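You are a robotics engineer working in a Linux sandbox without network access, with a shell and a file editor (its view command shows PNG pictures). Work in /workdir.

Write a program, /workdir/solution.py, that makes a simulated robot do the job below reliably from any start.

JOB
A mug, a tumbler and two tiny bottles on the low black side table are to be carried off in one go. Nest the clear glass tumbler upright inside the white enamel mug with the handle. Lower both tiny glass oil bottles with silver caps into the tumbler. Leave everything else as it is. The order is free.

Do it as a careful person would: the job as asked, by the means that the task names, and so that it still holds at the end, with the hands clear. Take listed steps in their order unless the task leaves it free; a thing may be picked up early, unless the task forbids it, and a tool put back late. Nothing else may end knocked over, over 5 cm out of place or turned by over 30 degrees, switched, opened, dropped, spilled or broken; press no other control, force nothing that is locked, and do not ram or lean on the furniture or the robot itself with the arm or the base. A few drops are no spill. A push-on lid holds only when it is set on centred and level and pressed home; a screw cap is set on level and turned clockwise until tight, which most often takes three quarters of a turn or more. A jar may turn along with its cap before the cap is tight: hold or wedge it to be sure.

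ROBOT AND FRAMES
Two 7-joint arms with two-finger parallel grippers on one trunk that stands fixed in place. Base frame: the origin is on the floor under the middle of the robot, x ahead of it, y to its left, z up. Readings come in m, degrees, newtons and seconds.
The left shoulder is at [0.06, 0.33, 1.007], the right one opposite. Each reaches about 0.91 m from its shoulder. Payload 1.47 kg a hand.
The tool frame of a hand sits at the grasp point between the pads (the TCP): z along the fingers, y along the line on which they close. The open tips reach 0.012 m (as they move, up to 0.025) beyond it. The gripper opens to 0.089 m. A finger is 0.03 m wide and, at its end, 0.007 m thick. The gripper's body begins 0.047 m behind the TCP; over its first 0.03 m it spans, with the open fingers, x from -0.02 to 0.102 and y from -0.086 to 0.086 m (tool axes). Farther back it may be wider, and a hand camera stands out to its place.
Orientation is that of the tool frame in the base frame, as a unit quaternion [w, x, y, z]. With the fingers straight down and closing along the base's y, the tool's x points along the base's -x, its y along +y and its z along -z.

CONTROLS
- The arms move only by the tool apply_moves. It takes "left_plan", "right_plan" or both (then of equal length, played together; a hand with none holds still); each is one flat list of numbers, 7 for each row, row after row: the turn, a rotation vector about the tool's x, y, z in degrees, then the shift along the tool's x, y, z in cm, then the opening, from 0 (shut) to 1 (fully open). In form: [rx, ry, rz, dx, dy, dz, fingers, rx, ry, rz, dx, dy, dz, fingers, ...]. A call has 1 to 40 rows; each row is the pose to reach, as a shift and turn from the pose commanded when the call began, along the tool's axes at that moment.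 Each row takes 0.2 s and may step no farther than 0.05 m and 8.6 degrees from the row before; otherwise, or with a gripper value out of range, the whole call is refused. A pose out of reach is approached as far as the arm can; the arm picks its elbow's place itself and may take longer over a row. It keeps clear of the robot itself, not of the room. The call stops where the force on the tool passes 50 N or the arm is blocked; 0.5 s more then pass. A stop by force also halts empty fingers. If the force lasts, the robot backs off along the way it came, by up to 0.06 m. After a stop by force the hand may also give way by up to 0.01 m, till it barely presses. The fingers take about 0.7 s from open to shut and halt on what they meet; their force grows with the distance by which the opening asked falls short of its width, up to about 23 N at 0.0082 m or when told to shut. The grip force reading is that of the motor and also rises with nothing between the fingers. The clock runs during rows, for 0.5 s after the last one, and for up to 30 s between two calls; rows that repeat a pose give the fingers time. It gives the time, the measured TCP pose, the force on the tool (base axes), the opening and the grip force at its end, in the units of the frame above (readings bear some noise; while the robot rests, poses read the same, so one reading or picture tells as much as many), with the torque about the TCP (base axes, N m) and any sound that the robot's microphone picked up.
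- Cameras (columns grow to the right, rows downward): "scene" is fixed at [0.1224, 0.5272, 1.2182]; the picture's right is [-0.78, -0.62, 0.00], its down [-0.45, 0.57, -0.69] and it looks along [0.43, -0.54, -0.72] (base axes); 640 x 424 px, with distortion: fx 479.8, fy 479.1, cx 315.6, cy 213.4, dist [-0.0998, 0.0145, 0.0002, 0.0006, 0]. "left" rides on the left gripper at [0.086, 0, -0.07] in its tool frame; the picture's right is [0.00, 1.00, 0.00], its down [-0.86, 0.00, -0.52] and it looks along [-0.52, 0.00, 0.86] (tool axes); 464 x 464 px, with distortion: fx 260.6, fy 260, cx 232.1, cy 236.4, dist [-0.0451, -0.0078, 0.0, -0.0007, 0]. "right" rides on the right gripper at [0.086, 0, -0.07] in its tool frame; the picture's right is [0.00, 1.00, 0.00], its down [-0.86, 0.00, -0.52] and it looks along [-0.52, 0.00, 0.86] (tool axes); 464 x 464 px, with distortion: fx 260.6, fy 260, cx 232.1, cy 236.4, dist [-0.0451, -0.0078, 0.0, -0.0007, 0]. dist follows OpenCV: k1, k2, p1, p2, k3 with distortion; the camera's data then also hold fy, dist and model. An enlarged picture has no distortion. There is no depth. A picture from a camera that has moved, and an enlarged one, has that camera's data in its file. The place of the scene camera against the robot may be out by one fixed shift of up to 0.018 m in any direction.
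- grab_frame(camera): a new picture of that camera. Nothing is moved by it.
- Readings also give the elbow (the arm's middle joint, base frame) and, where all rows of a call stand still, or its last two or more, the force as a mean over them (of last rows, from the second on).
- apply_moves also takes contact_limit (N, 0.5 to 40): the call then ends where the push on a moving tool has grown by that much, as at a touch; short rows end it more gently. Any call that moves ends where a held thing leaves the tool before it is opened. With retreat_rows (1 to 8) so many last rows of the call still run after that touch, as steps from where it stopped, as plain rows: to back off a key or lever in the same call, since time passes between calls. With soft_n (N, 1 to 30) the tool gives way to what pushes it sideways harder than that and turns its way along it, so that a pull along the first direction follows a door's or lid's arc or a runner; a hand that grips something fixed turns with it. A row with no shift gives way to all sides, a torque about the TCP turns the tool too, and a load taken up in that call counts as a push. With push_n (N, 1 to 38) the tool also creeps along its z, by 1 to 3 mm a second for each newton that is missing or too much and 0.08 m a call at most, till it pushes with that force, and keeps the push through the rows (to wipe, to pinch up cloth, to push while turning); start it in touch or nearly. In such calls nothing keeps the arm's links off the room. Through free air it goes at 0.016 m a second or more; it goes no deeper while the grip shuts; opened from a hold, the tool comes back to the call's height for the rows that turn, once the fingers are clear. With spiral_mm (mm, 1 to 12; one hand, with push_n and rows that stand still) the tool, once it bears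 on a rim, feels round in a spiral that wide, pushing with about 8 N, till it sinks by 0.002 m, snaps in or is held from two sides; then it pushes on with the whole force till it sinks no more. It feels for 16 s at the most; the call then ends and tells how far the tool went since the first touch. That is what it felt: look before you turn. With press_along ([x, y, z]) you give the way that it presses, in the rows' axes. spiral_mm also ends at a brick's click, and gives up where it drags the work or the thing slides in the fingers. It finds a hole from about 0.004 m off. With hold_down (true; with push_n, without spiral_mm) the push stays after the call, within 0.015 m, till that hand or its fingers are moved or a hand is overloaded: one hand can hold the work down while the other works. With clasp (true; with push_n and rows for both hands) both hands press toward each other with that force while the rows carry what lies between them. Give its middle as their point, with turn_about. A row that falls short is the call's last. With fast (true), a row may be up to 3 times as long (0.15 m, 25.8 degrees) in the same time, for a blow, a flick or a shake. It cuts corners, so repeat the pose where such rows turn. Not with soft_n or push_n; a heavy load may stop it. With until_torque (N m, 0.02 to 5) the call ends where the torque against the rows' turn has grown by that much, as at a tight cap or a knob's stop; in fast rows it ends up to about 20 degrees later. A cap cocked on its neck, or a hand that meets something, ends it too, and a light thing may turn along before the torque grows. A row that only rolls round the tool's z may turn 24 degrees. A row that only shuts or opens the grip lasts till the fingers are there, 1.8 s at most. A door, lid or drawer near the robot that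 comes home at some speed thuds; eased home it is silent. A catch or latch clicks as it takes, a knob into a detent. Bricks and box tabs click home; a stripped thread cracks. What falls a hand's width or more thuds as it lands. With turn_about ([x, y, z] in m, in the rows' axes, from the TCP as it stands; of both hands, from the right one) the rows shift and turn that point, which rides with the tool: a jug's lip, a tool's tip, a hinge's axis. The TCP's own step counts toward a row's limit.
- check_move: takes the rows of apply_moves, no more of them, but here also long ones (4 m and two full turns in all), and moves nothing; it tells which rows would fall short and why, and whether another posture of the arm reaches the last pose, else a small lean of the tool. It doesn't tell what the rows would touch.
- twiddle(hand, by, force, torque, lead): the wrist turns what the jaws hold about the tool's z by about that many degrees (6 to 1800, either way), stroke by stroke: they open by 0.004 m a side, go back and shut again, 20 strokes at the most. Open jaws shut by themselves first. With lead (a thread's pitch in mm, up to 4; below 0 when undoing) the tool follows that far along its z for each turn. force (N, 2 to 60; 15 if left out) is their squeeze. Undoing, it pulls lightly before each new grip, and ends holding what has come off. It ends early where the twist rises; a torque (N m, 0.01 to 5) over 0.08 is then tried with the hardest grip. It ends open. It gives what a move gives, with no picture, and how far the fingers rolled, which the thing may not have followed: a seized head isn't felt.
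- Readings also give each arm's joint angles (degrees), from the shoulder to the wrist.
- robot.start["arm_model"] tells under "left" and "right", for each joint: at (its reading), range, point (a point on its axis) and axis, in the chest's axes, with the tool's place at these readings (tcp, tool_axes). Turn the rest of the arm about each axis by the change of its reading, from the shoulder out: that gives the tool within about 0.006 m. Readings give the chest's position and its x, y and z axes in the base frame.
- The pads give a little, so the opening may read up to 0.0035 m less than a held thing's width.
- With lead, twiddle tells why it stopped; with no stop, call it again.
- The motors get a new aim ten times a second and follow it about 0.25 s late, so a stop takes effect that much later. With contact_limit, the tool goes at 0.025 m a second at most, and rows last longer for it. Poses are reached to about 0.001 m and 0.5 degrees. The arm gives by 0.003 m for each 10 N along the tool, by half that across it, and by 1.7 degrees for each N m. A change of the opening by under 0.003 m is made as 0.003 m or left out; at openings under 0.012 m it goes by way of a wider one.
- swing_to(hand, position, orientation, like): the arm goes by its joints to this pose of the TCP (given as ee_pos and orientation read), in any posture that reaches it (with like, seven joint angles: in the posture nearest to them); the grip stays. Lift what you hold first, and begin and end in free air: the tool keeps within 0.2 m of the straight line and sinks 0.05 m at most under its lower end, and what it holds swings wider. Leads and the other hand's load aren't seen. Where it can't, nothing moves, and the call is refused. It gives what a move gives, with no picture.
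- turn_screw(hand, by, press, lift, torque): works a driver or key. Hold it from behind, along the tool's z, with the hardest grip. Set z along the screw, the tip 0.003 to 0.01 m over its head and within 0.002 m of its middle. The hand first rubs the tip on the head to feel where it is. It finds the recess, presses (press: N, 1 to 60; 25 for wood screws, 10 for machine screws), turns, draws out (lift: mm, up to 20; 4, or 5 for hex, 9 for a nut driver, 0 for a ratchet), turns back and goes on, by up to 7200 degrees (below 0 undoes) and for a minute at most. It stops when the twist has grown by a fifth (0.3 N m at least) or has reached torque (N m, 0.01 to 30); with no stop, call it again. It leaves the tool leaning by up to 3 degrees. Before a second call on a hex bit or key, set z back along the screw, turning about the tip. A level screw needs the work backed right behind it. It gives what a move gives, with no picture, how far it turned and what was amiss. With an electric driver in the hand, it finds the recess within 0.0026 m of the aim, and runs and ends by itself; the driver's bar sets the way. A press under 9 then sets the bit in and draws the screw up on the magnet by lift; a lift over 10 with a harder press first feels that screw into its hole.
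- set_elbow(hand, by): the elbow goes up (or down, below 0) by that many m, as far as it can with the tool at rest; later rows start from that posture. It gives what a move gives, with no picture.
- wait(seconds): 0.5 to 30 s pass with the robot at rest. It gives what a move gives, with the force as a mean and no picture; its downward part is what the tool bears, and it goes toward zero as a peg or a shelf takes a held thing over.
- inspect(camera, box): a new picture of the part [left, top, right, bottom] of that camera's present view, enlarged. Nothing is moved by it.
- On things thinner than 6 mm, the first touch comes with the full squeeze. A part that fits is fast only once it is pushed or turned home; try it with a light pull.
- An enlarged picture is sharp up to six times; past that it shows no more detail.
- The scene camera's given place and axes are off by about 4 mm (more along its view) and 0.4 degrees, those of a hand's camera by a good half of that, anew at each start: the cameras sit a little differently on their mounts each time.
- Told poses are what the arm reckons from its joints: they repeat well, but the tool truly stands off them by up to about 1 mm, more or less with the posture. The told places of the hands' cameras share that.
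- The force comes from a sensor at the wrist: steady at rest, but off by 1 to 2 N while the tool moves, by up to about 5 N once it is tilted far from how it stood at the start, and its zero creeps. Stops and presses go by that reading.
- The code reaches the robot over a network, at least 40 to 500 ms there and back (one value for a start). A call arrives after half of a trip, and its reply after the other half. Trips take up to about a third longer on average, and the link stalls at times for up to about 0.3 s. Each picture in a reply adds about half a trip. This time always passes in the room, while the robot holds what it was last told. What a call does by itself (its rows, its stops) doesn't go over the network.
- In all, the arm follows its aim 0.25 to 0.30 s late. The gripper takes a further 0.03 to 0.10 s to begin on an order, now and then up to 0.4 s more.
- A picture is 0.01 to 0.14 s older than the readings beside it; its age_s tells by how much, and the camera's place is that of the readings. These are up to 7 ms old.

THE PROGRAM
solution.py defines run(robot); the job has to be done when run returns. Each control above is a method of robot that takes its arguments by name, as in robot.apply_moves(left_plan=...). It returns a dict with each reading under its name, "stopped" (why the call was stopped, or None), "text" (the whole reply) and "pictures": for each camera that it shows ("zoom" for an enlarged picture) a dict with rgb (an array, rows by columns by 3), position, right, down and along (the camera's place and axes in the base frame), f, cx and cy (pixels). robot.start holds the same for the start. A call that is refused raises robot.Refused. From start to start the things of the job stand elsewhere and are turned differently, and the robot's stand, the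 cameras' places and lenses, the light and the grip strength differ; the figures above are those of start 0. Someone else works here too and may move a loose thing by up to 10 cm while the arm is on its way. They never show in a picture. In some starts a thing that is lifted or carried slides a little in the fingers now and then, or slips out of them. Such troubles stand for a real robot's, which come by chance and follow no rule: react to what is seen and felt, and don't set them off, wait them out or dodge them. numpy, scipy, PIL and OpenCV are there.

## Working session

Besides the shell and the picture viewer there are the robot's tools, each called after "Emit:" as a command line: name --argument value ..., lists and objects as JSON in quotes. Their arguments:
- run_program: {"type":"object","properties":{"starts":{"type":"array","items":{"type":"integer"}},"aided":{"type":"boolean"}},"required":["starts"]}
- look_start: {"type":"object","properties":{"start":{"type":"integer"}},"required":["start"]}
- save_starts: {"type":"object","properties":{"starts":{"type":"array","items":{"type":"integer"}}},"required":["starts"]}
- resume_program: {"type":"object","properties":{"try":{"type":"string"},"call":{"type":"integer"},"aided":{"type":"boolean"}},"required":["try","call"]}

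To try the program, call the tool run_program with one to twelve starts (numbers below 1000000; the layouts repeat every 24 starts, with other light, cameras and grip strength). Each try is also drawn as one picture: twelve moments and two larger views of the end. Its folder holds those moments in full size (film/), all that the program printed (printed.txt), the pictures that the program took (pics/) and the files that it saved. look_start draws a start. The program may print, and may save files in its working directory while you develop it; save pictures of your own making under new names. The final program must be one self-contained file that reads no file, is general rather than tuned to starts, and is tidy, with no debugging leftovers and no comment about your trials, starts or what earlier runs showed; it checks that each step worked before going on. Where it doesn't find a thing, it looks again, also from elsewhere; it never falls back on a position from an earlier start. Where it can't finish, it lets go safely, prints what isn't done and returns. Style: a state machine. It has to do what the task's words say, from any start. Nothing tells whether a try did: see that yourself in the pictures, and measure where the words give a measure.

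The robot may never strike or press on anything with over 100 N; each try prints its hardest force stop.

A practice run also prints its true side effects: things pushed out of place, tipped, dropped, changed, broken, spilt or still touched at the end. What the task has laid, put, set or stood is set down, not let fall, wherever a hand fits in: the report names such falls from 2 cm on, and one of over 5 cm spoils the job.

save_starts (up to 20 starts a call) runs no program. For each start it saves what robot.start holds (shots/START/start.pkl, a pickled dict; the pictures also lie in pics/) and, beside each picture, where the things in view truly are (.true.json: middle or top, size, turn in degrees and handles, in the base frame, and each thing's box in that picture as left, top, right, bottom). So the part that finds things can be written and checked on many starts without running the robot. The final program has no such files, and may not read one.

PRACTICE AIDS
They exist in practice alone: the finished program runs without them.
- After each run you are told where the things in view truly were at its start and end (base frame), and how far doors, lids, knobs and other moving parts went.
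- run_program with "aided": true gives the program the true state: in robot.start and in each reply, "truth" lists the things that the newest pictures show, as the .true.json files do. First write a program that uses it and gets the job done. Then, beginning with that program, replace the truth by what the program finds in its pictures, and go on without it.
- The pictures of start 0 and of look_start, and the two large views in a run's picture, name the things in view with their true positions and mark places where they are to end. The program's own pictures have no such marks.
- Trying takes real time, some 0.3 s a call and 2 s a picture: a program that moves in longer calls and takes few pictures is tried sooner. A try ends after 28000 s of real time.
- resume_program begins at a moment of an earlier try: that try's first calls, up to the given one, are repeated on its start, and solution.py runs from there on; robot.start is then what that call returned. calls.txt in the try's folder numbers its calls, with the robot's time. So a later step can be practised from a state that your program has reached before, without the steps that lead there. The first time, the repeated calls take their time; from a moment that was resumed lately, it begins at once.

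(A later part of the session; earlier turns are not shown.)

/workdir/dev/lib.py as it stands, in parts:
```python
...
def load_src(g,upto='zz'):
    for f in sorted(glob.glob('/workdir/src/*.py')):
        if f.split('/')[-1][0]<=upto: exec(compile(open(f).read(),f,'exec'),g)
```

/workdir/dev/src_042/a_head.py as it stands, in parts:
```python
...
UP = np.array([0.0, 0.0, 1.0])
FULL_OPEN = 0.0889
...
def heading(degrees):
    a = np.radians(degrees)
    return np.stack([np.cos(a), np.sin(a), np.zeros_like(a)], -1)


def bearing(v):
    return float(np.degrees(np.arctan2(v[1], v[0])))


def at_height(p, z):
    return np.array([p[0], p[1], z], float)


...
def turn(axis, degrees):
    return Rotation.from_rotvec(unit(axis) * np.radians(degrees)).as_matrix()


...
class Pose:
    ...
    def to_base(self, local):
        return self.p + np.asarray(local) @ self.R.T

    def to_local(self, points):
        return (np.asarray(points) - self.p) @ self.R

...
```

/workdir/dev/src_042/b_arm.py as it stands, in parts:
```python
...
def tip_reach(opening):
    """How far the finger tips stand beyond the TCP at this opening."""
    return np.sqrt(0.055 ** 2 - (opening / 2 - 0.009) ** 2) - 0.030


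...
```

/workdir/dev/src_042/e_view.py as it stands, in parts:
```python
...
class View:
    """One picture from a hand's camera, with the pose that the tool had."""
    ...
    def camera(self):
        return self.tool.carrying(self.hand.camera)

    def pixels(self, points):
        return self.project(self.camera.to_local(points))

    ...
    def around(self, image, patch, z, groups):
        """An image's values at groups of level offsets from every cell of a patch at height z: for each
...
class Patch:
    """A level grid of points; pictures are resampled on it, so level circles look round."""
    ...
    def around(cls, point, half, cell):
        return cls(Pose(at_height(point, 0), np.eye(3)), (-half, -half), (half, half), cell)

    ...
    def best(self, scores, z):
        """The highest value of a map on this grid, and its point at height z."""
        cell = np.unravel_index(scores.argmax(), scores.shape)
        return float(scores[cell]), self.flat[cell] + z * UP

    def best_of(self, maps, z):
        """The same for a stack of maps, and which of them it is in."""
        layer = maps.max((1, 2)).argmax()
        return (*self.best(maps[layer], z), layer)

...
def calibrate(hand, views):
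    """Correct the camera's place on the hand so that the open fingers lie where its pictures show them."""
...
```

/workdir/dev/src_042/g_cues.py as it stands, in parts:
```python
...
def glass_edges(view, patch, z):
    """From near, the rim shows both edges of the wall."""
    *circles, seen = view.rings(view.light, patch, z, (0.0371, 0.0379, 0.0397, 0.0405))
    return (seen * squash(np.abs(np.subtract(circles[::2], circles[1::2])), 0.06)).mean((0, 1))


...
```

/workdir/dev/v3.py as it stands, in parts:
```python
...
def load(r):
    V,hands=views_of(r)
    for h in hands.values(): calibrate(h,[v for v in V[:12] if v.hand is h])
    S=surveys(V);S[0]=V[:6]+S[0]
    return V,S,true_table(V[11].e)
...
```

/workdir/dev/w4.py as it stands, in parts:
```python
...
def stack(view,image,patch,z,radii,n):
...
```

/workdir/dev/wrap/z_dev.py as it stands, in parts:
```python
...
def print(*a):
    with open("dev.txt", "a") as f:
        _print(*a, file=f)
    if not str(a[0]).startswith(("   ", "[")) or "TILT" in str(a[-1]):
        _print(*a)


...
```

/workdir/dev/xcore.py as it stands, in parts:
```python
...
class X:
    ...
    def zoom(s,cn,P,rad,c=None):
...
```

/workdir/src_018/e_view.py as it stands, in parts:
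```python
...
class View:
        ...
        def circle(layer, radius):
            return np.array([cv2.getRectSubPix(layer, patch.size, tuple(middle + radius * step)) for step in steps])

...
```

```bash
cd /workdir/runs/042_start343; grep -n -v apply_moves calls.txt | sed -n '75,135p' | cut -d: -f2 | tr '\n' ';'; echo; python3 - <<'EOF'
from PIL import Image
import json
ids=['150','154','166','167','195','216','230','235','236','275']
im=Image.new('RGB',(5*380,2*380))
for k,i in enumerate(ids):
    im.paste(Image.open(f'pics/{i}_zoom.png').resize((380,380)),(k%5*380,k//5*380))
    j=json.load(open(f'pics/{i}_zoom.json'));print(i,j.get('position'))
im.save('/tmp/s343.png')
EOF
cat /workdir/dev/wrap/z_dev.py /workdir/dev/wrap/zz_resume.py
```

```text
100 196.7 s swing_to;101 198.5 s swing_to;102 200.6 s swing_to;103 200.9 s grab_frame;104 204.9 s swing_to;105 208.1 s swing_to;106 208.4 s grab_frame;107 211.0 s swing_to;108 211.3 s grab_frame;109 214.0 s swing_to;110 216.4 s swing_to;111 219.7 s swing_to;112 220.0 s grab_frame;113 222.7 s swing_to;114 225.2 s swing_to;115 227.7 s swing_to;116 228.0 s grab_frame;117 229.9 s swing_to;118 231.7 s swing_to;119 232.0 s grab_frame;120 238.1 s swing_to;122 240.1 s inspect;123 243.3 s swing_to;125 245.3 s inspect;136 262.9 s inspect;137 263.4 s inspect;162 299.8 s inspect;182 328.4 s inspect;195 345.4 s inspect;199 352.6 s inspect;200 353.2 s inspect;202 361.3 s swing_to;203 364.8 s swing_to;204 367.6 s swing_to;205 369.9 s swing_to;207 372.1 s inspect;229 406.4 s inspect;230 410.5 s swing_to;231 412.5 s swing_to;232 414.6 s swing_to;233 416.4 s swing_to;234 418.2 s swing_to;236 420.2 s inspect;246 438.6 s inspect;247 439.1 s inspect;261 464.9 s swing_to;262 465.3 s inspect;263 465.8 s inspect;264 468.0 s swing_to;265 468.3 s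 inspect;266 473.4 s swing_to;267 476.3 s swing_to;268 478.3 s swing_to;269 480.2 s swing_to;271 482.4 s inspect;291 514.8 s inspect;292 520.2 s swing_to;293 521.3 s swing_to;294 523.2 s swing_to;295 525.1 s swing_to;296 527.0 s swing_to;
150 [0.2986, 0.0715, 0.6546]
154 [0.3148, 0.0667, 0.6535]
166 [0.4418, 0.1989, 0.7059]
167 [0.4418, 0.199, 0.7058]
195 [0.443, 0.1999, 0.6644]
216 [0.4431, 0.2012, 0.6429]
230 [0.4621, 0.198, 0.6502]
235 [0.4622, 0.1982, 0.6956]
236 [0.4623, 0.1982, 0.6955]
275 [0.4574, -0.0205, 0.6339]


# ---- development only
import pickle
KNOWN, LOG, NOW = {}, [], {}


def _absorb(readings):
    for t in readings.get("truth", []):
        n = t["name"]
        if n == "small oil bottle":
            n = "tall bottle" if max(t["size"]) > 0.03 else "short bottle"
        n = {"enamel mug": "mug", "hand cream tube": "tube", "wire head massager": "massager"}.get(n, n)
        if "foot_top_z" in t and n in ("mug", "tumbler", "tall bottle", "short bottle", "tube", "massager"):
            c = np.array([*t["centre"][:2], t["foot_top_z"][0]])
            if n == "mug":
                c = c - 0.016 * heading(t["yaw"])
            KNOWN[n] = (c, t["tilt"], t["yaw"])
    readings["truth"] = []


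def _err(thing):
    if thing.foot is None:
        return f"{thing.name} None"
    if thing.name not in KNOWN:
        return f"{thing.name} {thing.foot.round(3)}"
    c, tilt, yaw = KNOWN[thing.name]
    return (f"{thing.name} {(1000 * (thing.foot - c)).round().astype(int)}" + (f" tilt {tilt} yaw {yaw}" if 4 < tilt < 175 else "")
            + (f" LYING {bearing(thing.axis):.0f}" if thing.lying else ""))


def _wrap(cls, name, after=None, before=None):
    f = getattr(cls, name)

    def g(self, *a, **k):
        if before:
            before(self, *a)
        r = None
        try:
            r = f(self, *a, **k)
            return r
        finally:
            if after:
                after(self, r, *a)
    g.__name__ = name
    setattr(cls, name, g)


def _note(v, r, picture, hand):
    _absorb(hand.readings)
    LOG.append(dict(kind=NOW.get("state"), thing=NOW.get("thing"), expected=NOW.get("expected"), hand=hand.name, rgb=v.rgb.astype(np.uint8), tool=(v.tool.p, v.tool.R),
                    told=(v.camera.p, v.camera.R), focal=v.focal, centre=v.centre, dist=v.dist, visible=v.visible > 0, known=dict(KNOWN), clock=hand.readings["clock"], loaded=bool(getattr(hand, "load", None))))


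def _state(name):
    def before(job, *a):
        NOW.update(state=name, thing=None)
    return before


_wrap(View, "__init__", _note)
_wrap(Hand, "call", lambda h, r, *a: _absorb(h.readings))
MOVES = []
_call = Hand.call


def _logged(self, control, **arguments):
    q = self.joints
    r = _call(self, control, **arguments)
    for line in r["text"].splitlines():
        if "leant" in line or "struck" in line or "thud" in line or "sound" in line:
            print("   !!", NOW.get("state"), r["clock"], line, np.degrees(self.joints).round())
    if self.name + "_plan" in arguments or "like" in arguments:
        MOVES.append(dict(hand=self.name, state=NOW.get("state"), q0=q, q1=self.joints, args=arguments, clock=r["clock"], stopped=r["stopped"], load=self.load and self.load.thing.name))
    return r


Hand.call = _logged
for _n in "orient survey choose check search leave approach grip carry seek enter seat stand lower recover give_up".split():
    _wrap(Job, _n, before=_state(_n))
_wrap(Job, "choose", lambda j, r: r and r.__name__ == "approach" and print(f"[{j.hand.readings['clock']:.0f}] plan", j.transfer.thing.name, j.transfer.finish.__name__, j.hand.name, round(j.transfer.margin, 4),
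      round(bearing(j.transfer.grasp.R[:, 0]) + 45), round(np.degrees(np.arccos(-j.transfer.grasp.R[2, 2]))), np.degrees(j.transfer.posture).round().astype(int)))
_wrap(Job, "let_go", before=lambda j, *a: print("   let go", j.hand.load.thing.name, j.room.table.to_local(j.hand.pose.to_base(j.hand.load.offset)).round(4), "true", j.hand.load.thing.name in KNOWN and j.room.table.to_local(KNOWN[j.hand.load.thing.name][0]).round(4)))
_wrap(Sight, "find_things", lambda s, r, *a: print("   survey", *[_err(t) for t in s.room.things]))
_wrap(Sight, "find_table", lambda s, r, *a: s.room.table and print("   table", s.room.table.p.round(3), round(bearing(s.room.table.R[:, 0]), 1)))
_wrap(Sight, "confirm", lambda s, r, h, t: print("   confirm", r, _err(t), round(NOW["score"], 2)), lambda s, h, t: NOW.update(thing=t.name, expected=t.foot))
_wrap(Sight, "find_mug_again", lambda s, r, h: print("   mug again", r, _err(s.mug)))
_wrap(Sight, "look_for_lying", lambda s, r, h, b, p, *a: print("   lying?", r, s.room.table.to_local(p).round(3), _err(b), round(NOW["score"], 2)), lambda s, h, b, p, *a: NOW.update(thing=b.name, expected=p))
_wrap(Patch, "best_of", lambda s, r, *a: NOW.update(score=r[0]))
_wrap(Sight, "look_into", lambda s, r, h: print("   into", *[_err(t) for t in s.bottles]))
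_wrap(Job, "run", lambda j, r: (pickle.dump(LOG, open("log.pkl", "wb")), pickle.dump(MOVES, open("moves.pkl", "wb"))))
_TR = []
_wrap(Hand, "weigh", lambda h, r, *a: _TR.append(f"{1000 * h.pose.p[2]:.1f}:{r or 0:.1f}"))


def _crept(h, r, *a):
    if NOW["state"] in ("seat", "enter"):
        t, m = KNOWN.get("tumbler"), KNOWN.get("mug")
        print("   creep", r, "tool yaw", round(bearing(h.pose.R[:, 0])), "foot", round(h.pose.to_base(h.load.offset)[2], 4), t and (t[0][2], (1000 * (t[0] - m[0])[:2]).round(1), t[1], t[2], m[2]), *_TR[:1], "..", *_TR[-7:])
    _TR.clear()


_wrap(Hand, "creep", _crept)
_print = print


def print(*a):
    with open("dev.txt", "a") as f:
        _print(*a, file=f)
    if not str(a[0]).startswith(("   ", "[")) or "TILT" in str(a[-1]):
        _print(*a)


_best_of = Patch.best_of


def _keep(patch, maps, z):
    r = _best_of(patch, maps, z)
    NOW.update(layer=r[2], layers=maps.max((1, 2)), place=r[1], middle=patch.frame.p)
    return r


Patch.best_of = _keep


def _slid(s, r, h):
    t = KNOWN["tumbler"]
    print("   slide", round(NOW["score"], 2), "measured", -4 + 0.5 * NOW["layer"], "true", round(1000 * (NOW["before"][2] - t[0][2]), 1), "xy", (1000 * (NOW["place"] - t[0])[:2]).round(1), (1000 * (NOW["place"] - NOW["middle"])[:2]).round(1), "tilt", t[1], "median", np.median(NOW["layers"]).round(2))


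_wrap(Sight, "follow_slide", _slid, lambda s, h: NOW.update(thing="held", before=h.pose.to_base(h.load.offset), expected=h.pose.to_base(h.load.offset)))


def run(robot):
    start = dict(pickle.load(open("/workdir/shots/18/start.pkl", "rb"))) if "arm_model" not in robot.start else {}
    print("   keys", list(robot.start), list(robot.start.get("pictures", {})))
    start.update(robot.start)
    pictures = {}
    for name in ("left", "right"):
        reply = robot.grab_frame(camera=name)
        pictures[name] = reply["pictures"][name]
        start.update(reply)
    start["pictures"] = pictures

    class Proxy:
        def __getattr__(self, name):
            return start if name == "start" else getattr(robot, name)
    Job(Proxy()).run()
```

View /tmp/s343.png

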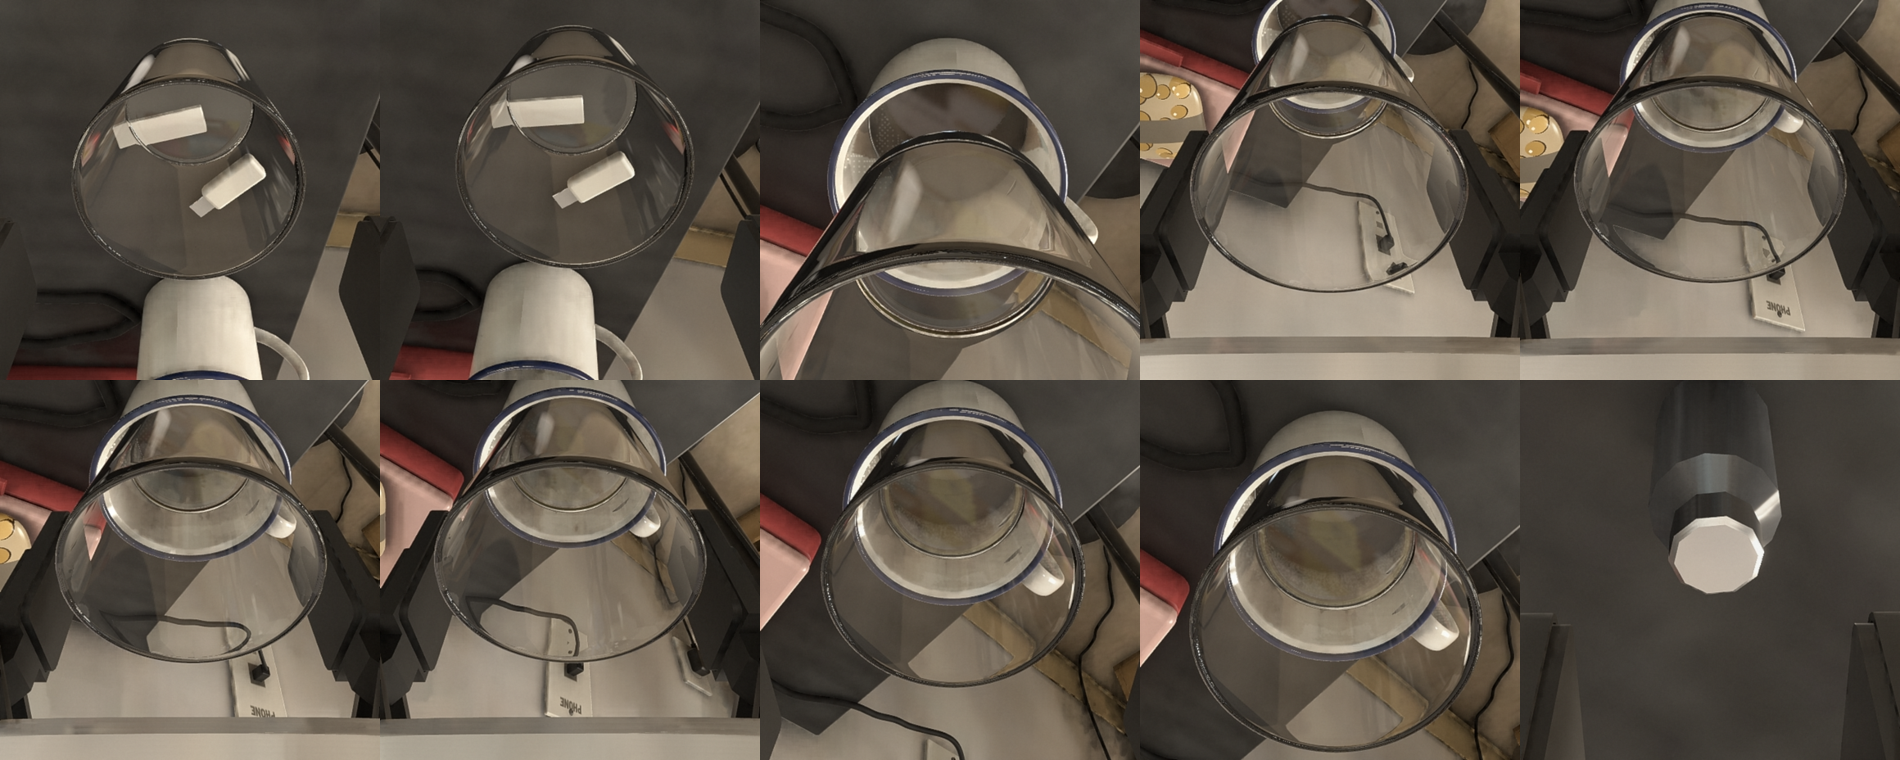

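```bash
cd /workdir/runs/042_start343; cat pics/230_zoom.json | head -40; cat pics/000_left.json | head -60; sed -n '136,200p' calls.txt | tr '\n' ';'; cat /workdir/dev/data2.py | head -60
```

```text
{"position": [0.4621, 0.198, 0.6502], "right": [-0.9995, 0.0316, -0.0006], "down": [0.0266, 0.8534, 0.5205], "along": [0.017, 0.5202, -0.8538], "f": 385.8, "cx": 226.4, "cy": 99.0, "age_s": 0.11}{"position": [0.233, 0.2267, 0.8506], "right": [-0.0006, 1.0, 0.0021], "down": [0.8564, -0.0006, 0.5164], "along": [0.5164, 0.0022, -0.8564], "f": 260.6, "cx": 232.1, "cy": 236.4, "fy": 260.0, "dist": [-0.0451, -0.0078, 0.0, -0.0007, 0], "model": "radial", "age_s": 0.099}136 262.9 s inspect;137 263.4 s inspect;138 265.0 s apply_moves;139 266.1 s apply_moves;140 267.2 s apply_moves;141 269.0 s apply_moves;142 270.1 s apply_moves;143 271.2 s apply_moves;144 272.3 s apply_moves;145 275.9 s apply_moves;146 277.4 s apply_moves;147 278.9 s apply_moves;148 280.3 s apply_moves;149 281.8 s apply_moves;150 283.3 s apply_moves;151 284.8 s apply_moves;152 286.3 s apply_moves;153 287.7 s apply_moves;154 289.2 s apply_moves;155 290.7 s apply_moves;156 292.1 s apply_moves;157 293.6 s apply_moves;158 295.1 s apply_moves;159 296.6 s apply_moves;160 298.0 s apply_moves;161 299.5 s apply_moves;162 299.8 s inspect;163 302.0 s apply_moves;164 303.1 s apply_moves;165 304.6 s apply_moves;166 306.0 s apply_moves;167 307.5 s apply_moves;168 309.0 s apply_moves;169 310.5 s apply_moves;170 311.9 s apply_moves;171 313.4 s apply_moves;172 314.9 s apply_moves;173 316.4 s apply_moves;174 317.8 s apply_moves;175 319.3 s apply_moves;176 320.8 s apply_moves;177 322.2 s apply_moves;178 323.7 s apply_moves;179 325.1 s apply_moves;180 326.6 s apply_moves;181 328.1 s apply_moves;182 328.4 s inspect;183 329.9 s apply_moves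;184 331.4 s apply_moves;185 332.6 s apply_moves;186 334.1 s apply_moves;187 335.2 s apply_moves;188 336.2 s apply_moves;189 337.7 s apply_moves;190 339.2 s apply_moves;191 340.7 s apply_moves;192 342.2 s apply_moves;193 343.6 s apply_moves;194 345.1 s apply_moves;195 345.4 s inspect;196 348.7 s apply_moves;197 350.2 s apply_moves;198 352.2 s apply_moves;199 352.6 s inspect;200 353.2 s inspect;import glob,pickle,numpy as np,cv2,time,sys
from lib import *
load_src(globals(),'j')
RUNS=sorted(glob.glob('/workdir/runs/01[45]_start*'))
class H:
    def __init__(s,name): s.name=name;s.load=None
def views_of(r):
    hands={n:H(n) for n in('left','right')};V=[]
    for e in pickle.load(open(r+'/log.pkl','rb')):
        v=View.__new__(View);h=hands[e['hand']]
        v.rgb=e['rgb'].astype(np.float32);v.tool=Pose(*e['tool']);v.focal=e['focal'];v.centre=e['centre'];v.dist=e['dist']
        if not hasattr(h,'camera'): h.camera=Pose(v.tool.to_local(e['told'][0]),v.tool.R.T@e['told'][1])
        v.hand=h;v.light=np.log(v.rgb.mean(2)+12.0);v.visible=e['visible'].astype(np.float32);v.e=e;V.append(v)
    return V,hands
def calibrated(r):
    V,hands=views_of(r)
    for h in hands.values(): calibrate(h,[v for v in V[:10] if v.hand is h])
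    return V,hands
def true_table(e):
    R=turn(UP,-45);return Pose(at_height(e['known']['mug'][0],0)-R@[0.085,0.258,0],R)
```

```bash
cd /workdir/dev; cat > q1.py <<'EOF'
import json,sys
from lib import *
from PIL import Image
load_src(globals(),'j')
R0='/workdir/runs/042_start343/pics/'
class H:
    name='left';opening=FULL_OPEN
h=H()
axes_t=Rotation.from_matrix(np.array([[0,1,0],[-0.857,0,-0.515],[-0.515,0,0.857]]).T).as_matrix()
h.camera=Pose(np.array([0.086,0,-0.07]),axes_t);told=h.camera
def view(n):
    j=json.load(open(R0+n+'.json'));j['rgb']=np.array(Image.open(R0+n+'.png').convert('RGB'))
    Rc=Rotation.from_matrix(np.stack([j[a] for a in('right','down','along')],1)).as_matrix()
    Rt=Rc@told.R.T;h.pose=Pose(np.array(j['position'])-Rt@told.p,Rt)
    return View(j,h)
V=[view(n+'_left') for n in('000','002','005','027','029','032')]
calibrate(h,V);print('cal',h.camera.p)
h.opening=0.079
for n in ('167','195','216','230','235'):
    if n=='235': h.opening=FULL_OPEN
    v=view(n+'_zoom');print(n,'tool',v.tool.p.round(4),'tilt',np.degrees(np.arccos(-v.tool.R[2,2])).round(1),'yaw',round(bearing(v.tool.R[:,0])))
    c=v.tool.p if n!='235' else np.array([0.465,0.282,0.58])
    zs=c[2]+np.arange(-0.03,0.025,0.0005);patch=Patch.around(c,0.012,0.0004)
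    M=np.array([glass_edges(v,patch,z) for z in zs])
    s,p,l=patch.best_of(M,0);print('   best',round(s,2),(p-c)[:2].round(4),'rim z',zs[l].round(4),'rel',(zs[l]-c[2]).round(4))
    print('   ',' '.join(f'{1000*(z-c[2]):.0f}:{m.max():.2f}' for z,m in list(zip(zs,M))[::4]))
EOF
python3 q1.py
```

```text
cal [ 0.08461048 -0.00118    -0.06894967]
167 tool [0.4639 0.2826 0.6364] tilt 0.4 yaw -105
   best 0.42 [0.0032 0.012 ] rim z 0.6089 rel -0.0275
    -30:0.42 -28:0.42 -26:0.41 -24:0.39 -22:0.38 -20:0.38 -18:0.36 -16:0.35 -14:0.35 -12:0.33 -10:0.32 -8:0.32 -6:0.31 -4:0.31 -2:0.29 0:0.29 2:0.31 4:0.34 6:0.38 8:0.36 10:0.34 12:0.32 14:0.35 16:0.35 18:0.36 20:0.24 22:0.18 24:0.15
195 tool [0.4653 0.2835 0.595 ] tilt 0.4 yaw -105
   best 0.44 [0.0012 0.0096] rim z 0.5975 rel 0.0025
    -30:0.43 -28:0.42 -26:0.43 -24:0.42 -22:0.42 -20:0.41 -18:0.37 -16:0.36 -14:0.34 -12:0.35 -10:0.37 -8:0.38 -6:0.36 -4:0.33 -2:0.32 0:0.36 2:0.42 4:0.44 6:0.36 8:0.35 10:0.35 12:0.37 14:0.38 16:0.29 18:0.22 20:0.20 22:0.19 24:0.17
216 tool [0.4653 0.2841 0.5727] tilt 0.2 yaw -105
   best 0.6 [-0.0028 -0.01  ] rim z 0.5427 rel -0.03
    -30:0.60 -28:0.53 -26:0.46 -24:0.43 -22:0.38 -20:0.37 -18:0.34 -16:0.34 -14:0.32 -12:0.34 -10:0.36 -8:0.36 -6:0.34 -4:0.35 -2:0.36 0:0.36 2:0.41 4:0.40 6:0.35 8:0.33 10:0.36 12:0.38 14:0.34 16:0.29 18:0.22 20:0.22 22:0.19 24:0.16
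230 tool [0.4649 0.2844 0.5807] tilt 0.4 yaw -92
   best 0.47 [-0.0004 -0.0116] rim z 0.5507 rel -0.03
    -30:0.47 -28:0.46 -26:0.45 -24:0.42 -22:0.41 -20:0.39 -18:0.38 -16:0.40 -14:0.41 -12:0.41 -10:0.39 -8:0.36 -6:0.34 -4:0.33 -2:0.35 0:0.37 2:0.42 4:0.37 6:0.34 8:0.33 10:0.37 12:0.39 14:0.39 16:0.30 18:0.26 20:0.20 22:0.17 24:0.18
235 tool [0.4649 0.2843 0.6258] tilt 0.1 yaw -92
   best 0.71 [-0.0008 -0.0012] rim z 0.5825 rel 0.0025
    -30:0.56 -28:0.49 -26:0.48 -24:0.47 -22:0.47 -20:0.45 -18:0.45 -16:0.45 -14:0.46 -12:0.45 -10:0.52 -8:0.57 -6:0.57 -4:0.60 -2:0.62 0:0.67 2:0.69 4:0.65 6:0.66 8:0.60 10:0.57 12:0.57 14:0.55 16:0.52 18:0.46 20:0.43 22:0.43 24:0.44
```

```bash
cd /workdir/dev; cat >> q1.py <<'EOF'
print('--- with lean')
for n in ('167','195','216','230'):
    h.opening=0.079
    v=view(n+'_zoom');c=v.tool.p;res=[]
    for lean in range(-12,13,1):
        patch=Patch(Pose(at_height(c,0),turn(v.tool.R[:,1],lean)),(-0.008,-0.008),(0.008,0.008),0.0004)
        zs=c[2]+np.arange(-0.02,0.02,0.0005)
        M=np.array([glass_edges(v,patch,z) for z in zs]);s,p,l=patch.best_of(M,0)
        res.append((round(s,2),lean,(1000*v.tool.to_local(p+zs[l]*UP)).round(1).tolist()))
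    print(n,sorted(res)[::-1][:4])
    # what the program computed
    foot=c+np.array([0,0,0.023-tip_reach(0.079)-0.092]);slides=np.arange(-0.004,0.023,0.0005)
    patch=Patch.around(foot,0.004,0.0004);M=np.array([glass_edges(v,patch,z) for z in foot[2]+0.092-slides]);s,p,l=patch.best_of(M,0)
    print('    program',round(s,2),slides[l].round(4),'rim nominal rel',round(foot[2]+0.092-c[2],4))
EOF
python3 q1.py | sed -n '/--- with/,$p'; grep -h "slide" /workdir/runs/0*/dev.txt | cut -c1-110 | head -90
```

```text
--- with lean
167 [(0.47, -11, [3.5, -0.5, -5.8]), (0.47, -12, [3.4, -0.9, -5.3]), (0.46, -9, [4.9, 0.3, -7.7]), (0.45, -7, [2.7, 0.9, -7.7])]
    program 0.36 -0.0005 rim nominal rel 0.0072
195 [(0.46, -8, [4.7, 0.8, -4.4]), (0.46, -9, [4.7, 0.8, -4.3]), (0.46, -10, [2.8, 0.1, -2.5]), (0.46, -11, [2.4, -0.2, -1.6])]
    program 0.38 0.002 rim nominal rel 0.0072
216 [(0.47, -7, [5.5, 0.6, -5.3]), (0.47, -8, [4.7, 0.8, -4.3]), (0.46, -9, [3.3, 1.6, -3.0]), (0.46, -10, [2.9, 1.7, -2.5])]
    program 0.38 0.0025 rim nominal rel 0.0072
230 [(0.45, -3, [-6.0, -4.2, 17.2]), (0.45, -4, [-6.8, -3.8, 18.1]), (0.45, -5, [-7.6, -3.7, 18.9]), (0.45, -6, [-7.6, -3.7, 18.7])]
    program 0.39 0.0195 rim nominal rel 0.0072
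   slide 0.34 measured 1.0 true 5.2 xy [-3.1  0.1] [-3.6  1.2] tilt 2 median 0.2
   slide 0.38 measured 3.0 true 5.2 xy [2.5 2.2] [2.4 2.8] tilt 2 median 0.23
   slide 0.38 measured -1.5 true 2.0 xy [-2.5 -1.6] [-3.2 -0.8] tilt 2 median 0.24
   slide 0.37 measured -0.5 true 2.2 xy [-1.1 -2.2] [-1.6 -1.6] tilt 2 median 0.25
   slide 0.4 measured -1.5 true 1.9 xy [-3.1 -2.3] [-3.2 -1.2] tilt 1 median 0.25
   slide 0.39 measured -1.5 true 2.3 xy [-3.9 -0.1] [-3.6  0. ] tilt 2 median 0.23
   slide 0.37 measured 3.5 true 6.5 xy [-3.9 -2.2] [-4.  -1.2] tilt 2 median 0.29
   slide 0.46 measured -0.5 true 0.3 xy [1.3 0.2] [-0.4  0. ] tilt 0 median 0.27
   slide 0.41 measured -1.0 true -0.3 xy [ 2.1 -0.4] [0.4 0. ] tilt 0 median 0.27
   slide 0.41 measured -1.5 true -0.5 xy [1.5 0.3] [0.  0.8] tilt 0 median 0.26
   slide 0.52 measured 11.0 true 11.9 xy [-0.4  0.4] [-3.6  1.2] tilt 2 median 0.28
   slide 0.48 measured -1.0 true 0.4 xy [1.7 0.3] [-1.6  1.6] tilt 1 median 0.31
   slide 0.46 measured -3.0 true 1.0 xy [4.3 0.5] [0.8 1.2] tilt 1 median 0.32
   slide 0.43 measured -2.5 true 1.1 xy [ 4.2 -0.6] [0.8 0. ] tilt 2 median 0.35
   slide 0.47 measured 1.5 true 2.6 xy [0.8 0.6] [-2.4  0.4] tilt 1 median 0.35
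   slide 0.49 measured 1.5 true 3.2 xy [ 1.8 -0.1] [-1.6  0.8] tilt 1 median 0.3
   slide 0.46 measured 1.0 true 2.8 xy [2.2 0.2] [-1.2  0.8] tilt 1 median 0.33
   slide 0.44 measured 0.0 true 0.2 xy [ 1.3 -0.7] [ 0.8 -0.8] tilt 0 median 0.32
   slide 0.45 measured 1.5 true 1.0 xy [-0.6  1.7] [-0.8  2. ] tilt 0 median 0.31
   slide 0.46 measured 2.0 true 1.8 xy [-0.3  3. ] [-0.8  3.2] tilt 0 median 0.31
   slide 0.46 measured 0.5 true 2.2 xy [ 0.9 -1.3] [ 0.8 -2. ] tilt 0 median 0.3
   slide 0.45 measured 0.5 true 2.1 xy [ 1.  -1.3] [ 0.8 -2. ] tilt 0 median 0.3
   slide 0.44 measured 2.5 true 2.4 xy [-0.1  0.4] [-0.4  0. ] tilt 0 median 0.31
   slide 0.45 measured -2.0 true -0.5 xy [ 1. -2.] [ 0.8 -2. ] tilt 0 median 0.3
   slide 0.49 measured 8.5 true 8.0 xy [0.5 1.1] [0.8 3.6] tilt 0 median 0.3
   slide 0.47 measured -2.5 true -0.8 xy [ 0.3 -3.9] [ 0.8 -1.2] tilt 1 median 0.33
   slide 0.5 measured -2.5 true -0.6 xy [ 1.2 -3.5] [ 0.8 -0.8] tilt 1 median 0.32
   slide 0.47 measured 0.0 true 0.1 xy [0.7 0.4] [ 0.4 -0.4] tilt 0 median 0.24
   slide 0.45 measured 0.0 true 0.5 xy [-0.1  0.5] [ 0.  -0.4] tilt 0 median 0.24
   slide 0.44 measured 0.0 true 0.0 xy [0.4 0.5] [ 0.4 -0.4] tilt 0 median 0.26
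   slide 0.44 measured 0.5 true 0.7 xy [-0.2 -1.3] [-1.2  0.4] tilt 1 median 0.27
   slide 0.42 measured 1.5 true 1.7 xy [0.5 1. ] [-0.8  2. ] tilt 1 median 0.25
   slide 0.43 measured 1.5 true 1.4 xy [0.1 0.4] [-0.4  1.6] tilt 0 median 0.26
   slide 0.45 measured 1.5 true 0.7 xy [-0.9 -0.1] [-2.4  0.8] tilt 1 median 0.29
   slide 0.45 measured 2.0 true 1.6 xy [-0.6  0.4] [-1.6  2.4] tilt 1 median 0.26
   slide 0.42 measured 0.0 true 0.7 xy [-0.4 -1.3] [-0.8  0. ] tilt 0 median 0.26
   slide 0.42 measured 0.0 true 0.7 xy [ 0.7 -0.9] [-0.8  0.4] tilt 0 median 0.25
   slide 0.45 measured -0.5 true 0.5 xy [-0.2 -1.5] [-1.2 -1.2] tilt 0 median 0.27
   slide 0.45 measured -1.0 true 1.0 xy [-0.3 -2.5] [-1.2 -2.4] tilt 1 median 0.3
   slide 0.46 measured -0.5 true -0.1 xy [-0.5 -1.8] [-0.8 -1.2] tilt 0 median 0.31
```

```bash
cd /workdir/dev; sed -n '1,/^h.opening=0.079/p' q1.py > q2.py; cat >> q2.py <<'EOF'
out=[]
for n in ('195','230'):
    v=view(n+'_zoom');c=v.tool.p
    im=cv2.resize(v.rgb.astype(np.uint8),None,fx=2,fy=2,interpolation=cv2.INTER_CUBIC)
    foot=c+np.array([0,0,0.023-tip_reach(0.079)-0.092]);slides=np.arange(-0.004,0.023,0.0005)
    patch=Patch.around(foot,0.004,0.0004);M=np.array([glass_edges(v,patch,z) for z in foot[2]+0.092-slides]);s,p,l=patch.best_of(M,0)
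    print(n,' '.join(f'{1000*z:.0f}:{m.max():.2f}' for z,m in list(zip(slides,M))[::2]))
    for col,cen in(((255,0,0),p+(foot[2]+0.092-slides[l])*UP),((0,255,0),foot+0.092*UP)):
        for q in v.pixels(cen+0.0388*heading(np.arange(0,360,7.5))): cv2.circle(im,tuple(int(x) for x in (2*q+0.5).round()),2,col,-1)
    out.append(im)
Image.fromarray(np.hstack(out)).save('/tmp/o.png')
EOF
python3 q2.py
```

```text
cal [ 0.08461048 -0.00118    -0.06894967]
195 -4:0.20 -3:0.24 -2:0.33 -1:0.34 0:0.36 1:0.36 2:0.38 3:0.35 4:0.26 5:0.24 6:0.25 7:0.27 8:0.27 9:0.30 10:0.30 11:0.31 12:0.31 13:0.30 14:0.30 15:0.29 16:0.29 17:0.31 18:0.32 19:0.33 20:0.34 21:0.33 22:0.35
230 -4:0.18 -3:0.24 -2:0.30 -1:0.31 0:0.32 1:0.34 2:0.36 3:0.33 4:0.26 5:0.23 6:0.25 7:0.26 8:0.29 9:0.30 10:0.29 11:0.29 12:0.31 13:0.33 14:0.34 15:0.36 16:0.37 17:0.37 18:0.38 19:0.38 20:0.38 21:0.36 22:0.37
```

View /tmp/o.png

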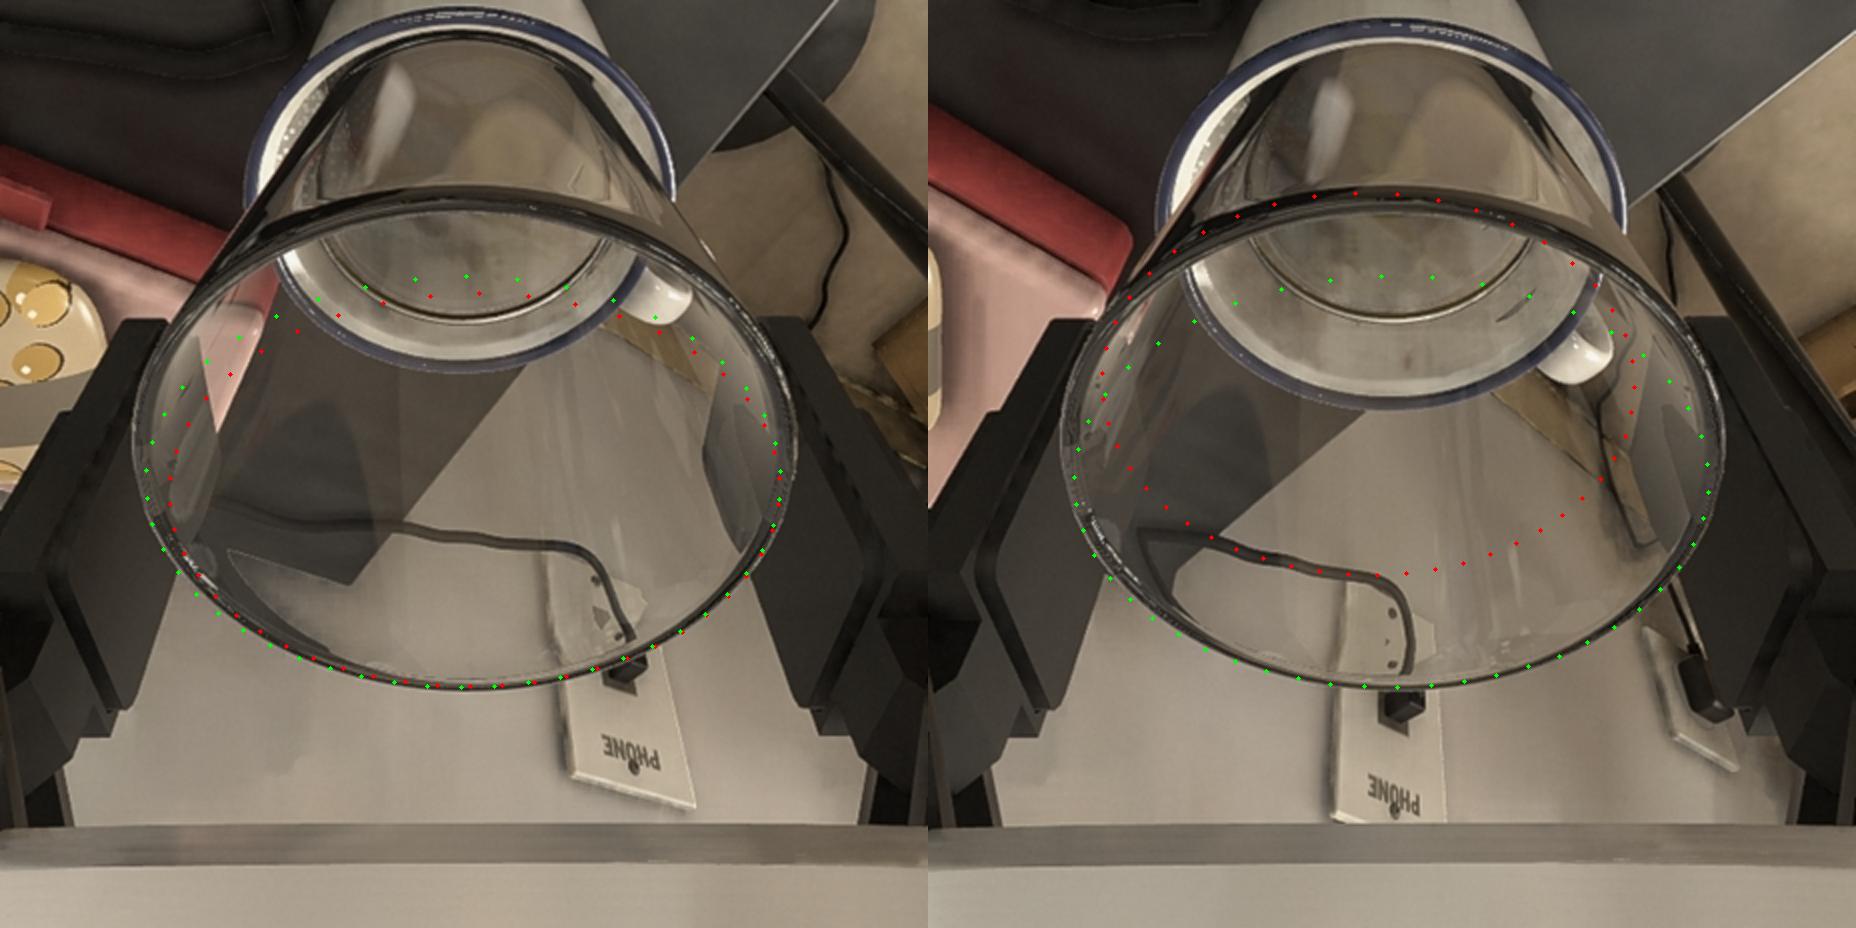

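```bash
cd /workdir/dev; sed -n '1,/^h.opening=0.079/p' q1.py > q3.py; cat >> q3.py <<'EOF'
from scipy.optimize import least_squares
v=view('195_zoom')
pts=np.array([(465,204),(350,218),(250,262),(175,335),(140,430),(160,535),(230,618),(340,671),(462,688),(590,668),(700,612),(770,530),(793,440),(760,340),(680,260),(580,216)])/2-0.25
def ring(x):
    R=turn([0,1,0],x[3])@turn([1,0,0],x[4])
    return v.pixels(v.tool.to_base(x[:3]/1000+(x[5]/1000*heading(np.arange(0,360,0.25)))@R.T))
for fixed in (None,38.8,'level'):
    def res(x):
        x=x.copy()
        if fixed==38.8: x[5]=38.8
        if fixed=='level': x[3]=x[4]=0
        return np.linalg.norm(ring(x)[None]-pts[:,None],axis=2).min(1)
    r=least_squares(res,[5,0,-7,0.1,0.1,39.],diff_step=1e-2,x_scale=1);print(fixed,r.x.round(1),np.abs(r.fun).max().round(1))
for n in('150','154'):
    h.opening=FULL_OPEN;v=view(n+'_zoom');c=v.tool.p-0.05*UP;res=[]
    for a in range(-8,9,2):
      for b in range(-8,9,2):
        patch=Patch(Pose(at_height(c,0),turn(v.tool.R[:,1],a)@turn(v.tool.R[:,0],b)),(-0.025,-0.025),(0.025,0.025),0.0005)
        zs=0.542+np.arange(-0.002,0.011,0.002)
        M=np.array([glass_edges(v,patch,z) for z in zs]);s,p,l=patch.best_of(M,0)
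        res.append((round(s,2),a,b,(p+zs[l]*UP).round(4).tolist()))
    print(n,v.tool.p.round(4),round(bearing(v.tool.R[:,0])),np.degrees(np.arccos(-v.tool.R[2,2])).round(1));print(*sorted(res)[::-1][:4],sep='\n')
    patch=Patch.around(c,0.025,0.0004);print('  level',patch.best(glass_edges(v,patch,0.542),0.542))
EOF
python3 q3.py
```

```text
cal [ 0.08461048 -0.00118    -0.06894967]
None [ 6.5  0.3 -7.2 -4.9  0.5 38.7] 1.3
38.8 [ 6.4  0.2 -7.1 -4.9  0.2 39. ] 1.0
level [  9.5   0.1 -10.2   0.1   0.1  38.3] 7.5
150 [0.3539 0.1376 0.5848] -130 0.2
(0.7, -8, -2, [0.3534, 0.1376, 0.544])
(0.68, -6, 0, [0.3534, 0.1376, 0.544])
(0.68, -8, -4, [0.3539, 0.1371, 0.5439])
(0.67, -6, -2, [0.3534, 0.1371, 0.5439])
  level (0.5973277688026428, array([0.35728578, 0.14383926, 0.542     ]))
154 [0.3581 0.1419 0.5844] -120 0.6
(0.69, -6, -2, [0.3546, 0.1384, 0.5435])
(0.68, -6, 2, [0.3536, 0.1384, 0.5434])
(0.68, -8, 2, [0.3531, 0.1379, 0.5431])
(0.68, -8, 0, [0.3531, 0.1379, 0.5432])
  level (0.6137718558311462, array([0.356664  , 0.14288246, 0.542     ]))
```

```bash
cd /workdir/dev; cat lib.py; cat data3.py; ls /workdir/runs | awk -F_ '{print $1}' | uniq -c | tail -12 | tr '\n' ' '; ls /workdir/runs/*/log.pkl | awk -F/ '$4>="034"' | tr '\n' ' '; python3 - <<'EOF'
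import json,glob
for r in sorted(glob.glob('/workdir/runs/042_*'))[:4]:
    print(r,[(f[-13:-10],round(j['f']),round(j['cy']),round(j['position'][2],2)) for f in sorted(glob.glob(r+'/pics/*zoom.json')) for j in [json.load(open(f))]][:9])
EOF
```

```text
import json,pickle,numpy as np,cv2
from scipy.spatial.transform import Rotation as Rot
S=np.sqrt(.5)
U=np.array([S,-S,0]);V=np.array([S,S,0]);Z=np.array([0,0,1.])
RR=np.stack([U,V,Z],1)
def start(s): return pickle.load(open(f'/workdir/shots/{s}/start.pkl','rb'))
def truth(s):
    th={}
    for c in ['scene','left','right']:
        for t in json.load(open(f'/workdir/shots/{s}/pics/000_{c}.true.json'))['things']:
            th[(t['name'],tuple(t['centre']))]=t
    return list(th.values())
def origin(s):
    m=[t for t in truth(s) if t['name']=='enamel mug'][0]['centre']
    g=0.05*S
    o0=np.array([0.4674,0.2822,0])
    d=np.round((np.array(m)[:2]-[0.456,0.2935])/g)*g
    return o0+[d[0],d[1],0]
def r2b(s,p): return origin(s)+np.asarray(p,float)@RR.T
def b2r(s,p): return (np.asarray(p,float)-origin(s))@RR
def proj(c,P):
    P=np.asarray(P,float)-c['position']
    x=P@np.array(c['right']);y=P@np.array(c['down']);z=P@np.array(c['along'])
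    x=x/z;y=y/z
    if 'dist' in c and c['dist'] is not None:
        k1,k2,p1,p2,k3=c['dist'];r=np.minimum(x*x+y*y,2.5)
        g=1+k1*r+k2*r*r+k3*r**3
        x,y=x*g+2*p1*x*y+p2*(r+2*x*x),y*g+p1*(r+2*y*y)+2*p2*x*y
    return np.stack([c['f']*x+c['cx'],c.get('fy',c['f'])*y+c['cy']],-1)
def ray(c,px):
    K=np.array([[c['f'],0,c['cx']],[0,c.get('fy',c['f']),c['cy']],[0,0,1]])
    p=cv2.undistortPointsIter(np.array(px,float).reshape(-1,1,2),K,np.array(c.get('dist',[0]*5),float),None,None,(3,30,1e-9))[:,0]
    d=p[:,:1]*np.array(c['right'])+p[:,1:]*np.array(c['down'])+np.array(c['along'])
    d/=np.linalg.norm(d,axis=1,keepdims=True)
    return d[0] if np.ndim(px)==1 else d
def onz(c,px,z):
    d=ray(c,px);return c['position']+d*((z-c['position'][2])/d[...,2])[...,None]
def tri(os_,ds):
    A=0;b=0
    for o,d in zip(os_,ds):
        M=np.eye(3)-np.outer(d,d);A=A+M;b=b+M@o
    p=np.linalg.solve(A,b)
    return p,[np.linalg.norm(np.cross(p-o,d)) for o,d in zip(os_,ds)]
def loadpic(p):
    c=json.load(open(p[:-4]+'.json'))
    for k in ['position','right','down','along']: c[k]=np.array(c[k])
    c['rgb']=cv2.imread(p)[...,::-1].copy();return c
def gam(im,g=0.6): return (255*(im/255.)**g).astype(np.uint8)
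import glob
def load_src(g,upto='zz'):
    for f in sorted(glob.glob('/workdir/src/*.py')):
        if f.split('/')[-1][0]<=upto: exec(compile(open(f).read(),f,'exec'),g)
from v3 import *
import json,os
from PIL import Image
def unaided(r):
    s=int(r.split('start')[-1]);st=start(s)
    hands={n:Hand(n,None,dict(st)) for n in('left','right')};V=[]
    for f in sorted(glob.glob(r+'/pics/*.json')):
        n=f[:-5].split('_')[-1]
        if n=='scene': continue
        j=json.load(open(f));j['rgb']=np.array(Image.open(f[:-4]+'png').convert('RGB'))
        R=Rotation.from_matrix(np.stack([j[a] for a in('right','down','along')],1)).as_matrix();p=np.array(j['position'])
        if n=='zoom': V.append(('zoom',f,j,Pose(p,R)));continue
        h=hands[n];v=View(j,h);Rt=R@h.camera.R.T;v.tool=Pose(p-Rt@h.camera.p,Rt);v.f=f;V.append(v)
    W=[v for v in V if not isinstance(v,tuple)]
    W=W[:2]+W[2:]
    for h in hands.values(): h.told=h.camera;calibrate(h,[v for v in W[:12] if v.hand is h])
    S=[W[:12]]+[W[k:k+6] for k in range(12,len(W)-5,6)]
    mug=[t for t in truth(s) if t['name']=='enamel mug'][0]
    foot=at_height(np.array(mug['centre'])-0.016*heading(mug['yaw']),0.45)
    R=turn(UP,-45)
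    return V,S,Pose(at_height(foot,0)-R@[0.085,0.258,0],R),foot
def surveys_of(r):
    """[(views, table, mug foot, nested)]"""
    if os.path.exists(r+'/log.pkl'):
        V,S,T=load(r)
        return [(views,T,views[-1].e['known']['mug'][0],views[-1].e['known']['tumbler'][0][2]>0.46) for views in S]
    V,S,T,foot=unaided(r)
    return [(views,T,foot,None) for views in S]
ALL=sorted(glob.glob('/workdir/runs/01[89]_*')+glob.glob('/workdir/runs/02[013]_*')+glob.glob('/workdir/runs/03[123]_*'))
ALL=[r for r in ALL if os.path.exists(r+'/log.pkl') or os.path.exists(f"/workdir/shots/{r.split('start')[-1]}/start.pkl")]
      1 030       6 031      10 032      12 033       2 035       6 036      12 037       4 038       1 039       1 040       1 041      12 042 /workdir/runs/035_start289/log.pkl /workdir/runs/035_start297/log.pkl /workdir/runs/036_start254/log.pkl /workdir/runs/036_start288/log.pkl /workdir/runs/036_start289/log.pkl /workdir/runs/036_start294/log.pkl /workdir/runs/036_start297/log.pkl /workdir/runs/036_start302/log.pkl /workdir/runs/038_start313/log.pkl /workdir/runs/038_start317/log.pkl /workdir/runs/038_start322/log.pkl /workdir/runs/038_start330/log.pkl /workdir/runs/040_start330/log.pkl /workdir/runs/041_start330/log.pkl /workdir/runs/042_start336 [('036', 479, 178, 0.65), ('048', 636, 292, 0.71), ('049', 370, 113, 0.71), ('077', 370, 114, 0.67), ('105', 370, 114, 0.64), ('138', 368, 114, 0.64), ('180', 370, 113, 0.63), ('185', 479, 174, 0.68), ('186', 550, 240, 0.68)]
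/workdir/runs/042_start339 [('040', 497, 178, 0.65), ('055', 658, 294, 0.71), ('056', 394, 92, 0.71), ('084', 394, 92, 0.66), ('106', 394, 92, 0.64), ('154', 394, 92, 0.63), ('158', 496, 178, 0.68), ('159', 565, 242, 0.68), ('166', 1026, 228, 0.64)]
/workdir/runs/042_start341 [('035', 499, 178, 0.65), ('047', 646, 298, 0.71), ('048', 392, 94, 0.71), ('078', 393, 94, 0.66), ('101', 392, 94, 0.64), ('142', 392, 94, 0.63), ('179', 391, 94, 0.64), ('202', 392, 94, 0.64), ('241', 390, 96, 0.63)]
/workdir/runs/042_start343 [('036', 492, 176, 0.66), ('070', 488, 177, 0.65), ('112', 493, 178, 0.66), ('150', 490, 177, 0.65), ('154', 487, 177, 0.65), ('166', 643, 296, 0.71), ('167', 384, 99, 0.71), ('195', 386, 99, 0.66), ('216', 384, 100, 0.64)]
```

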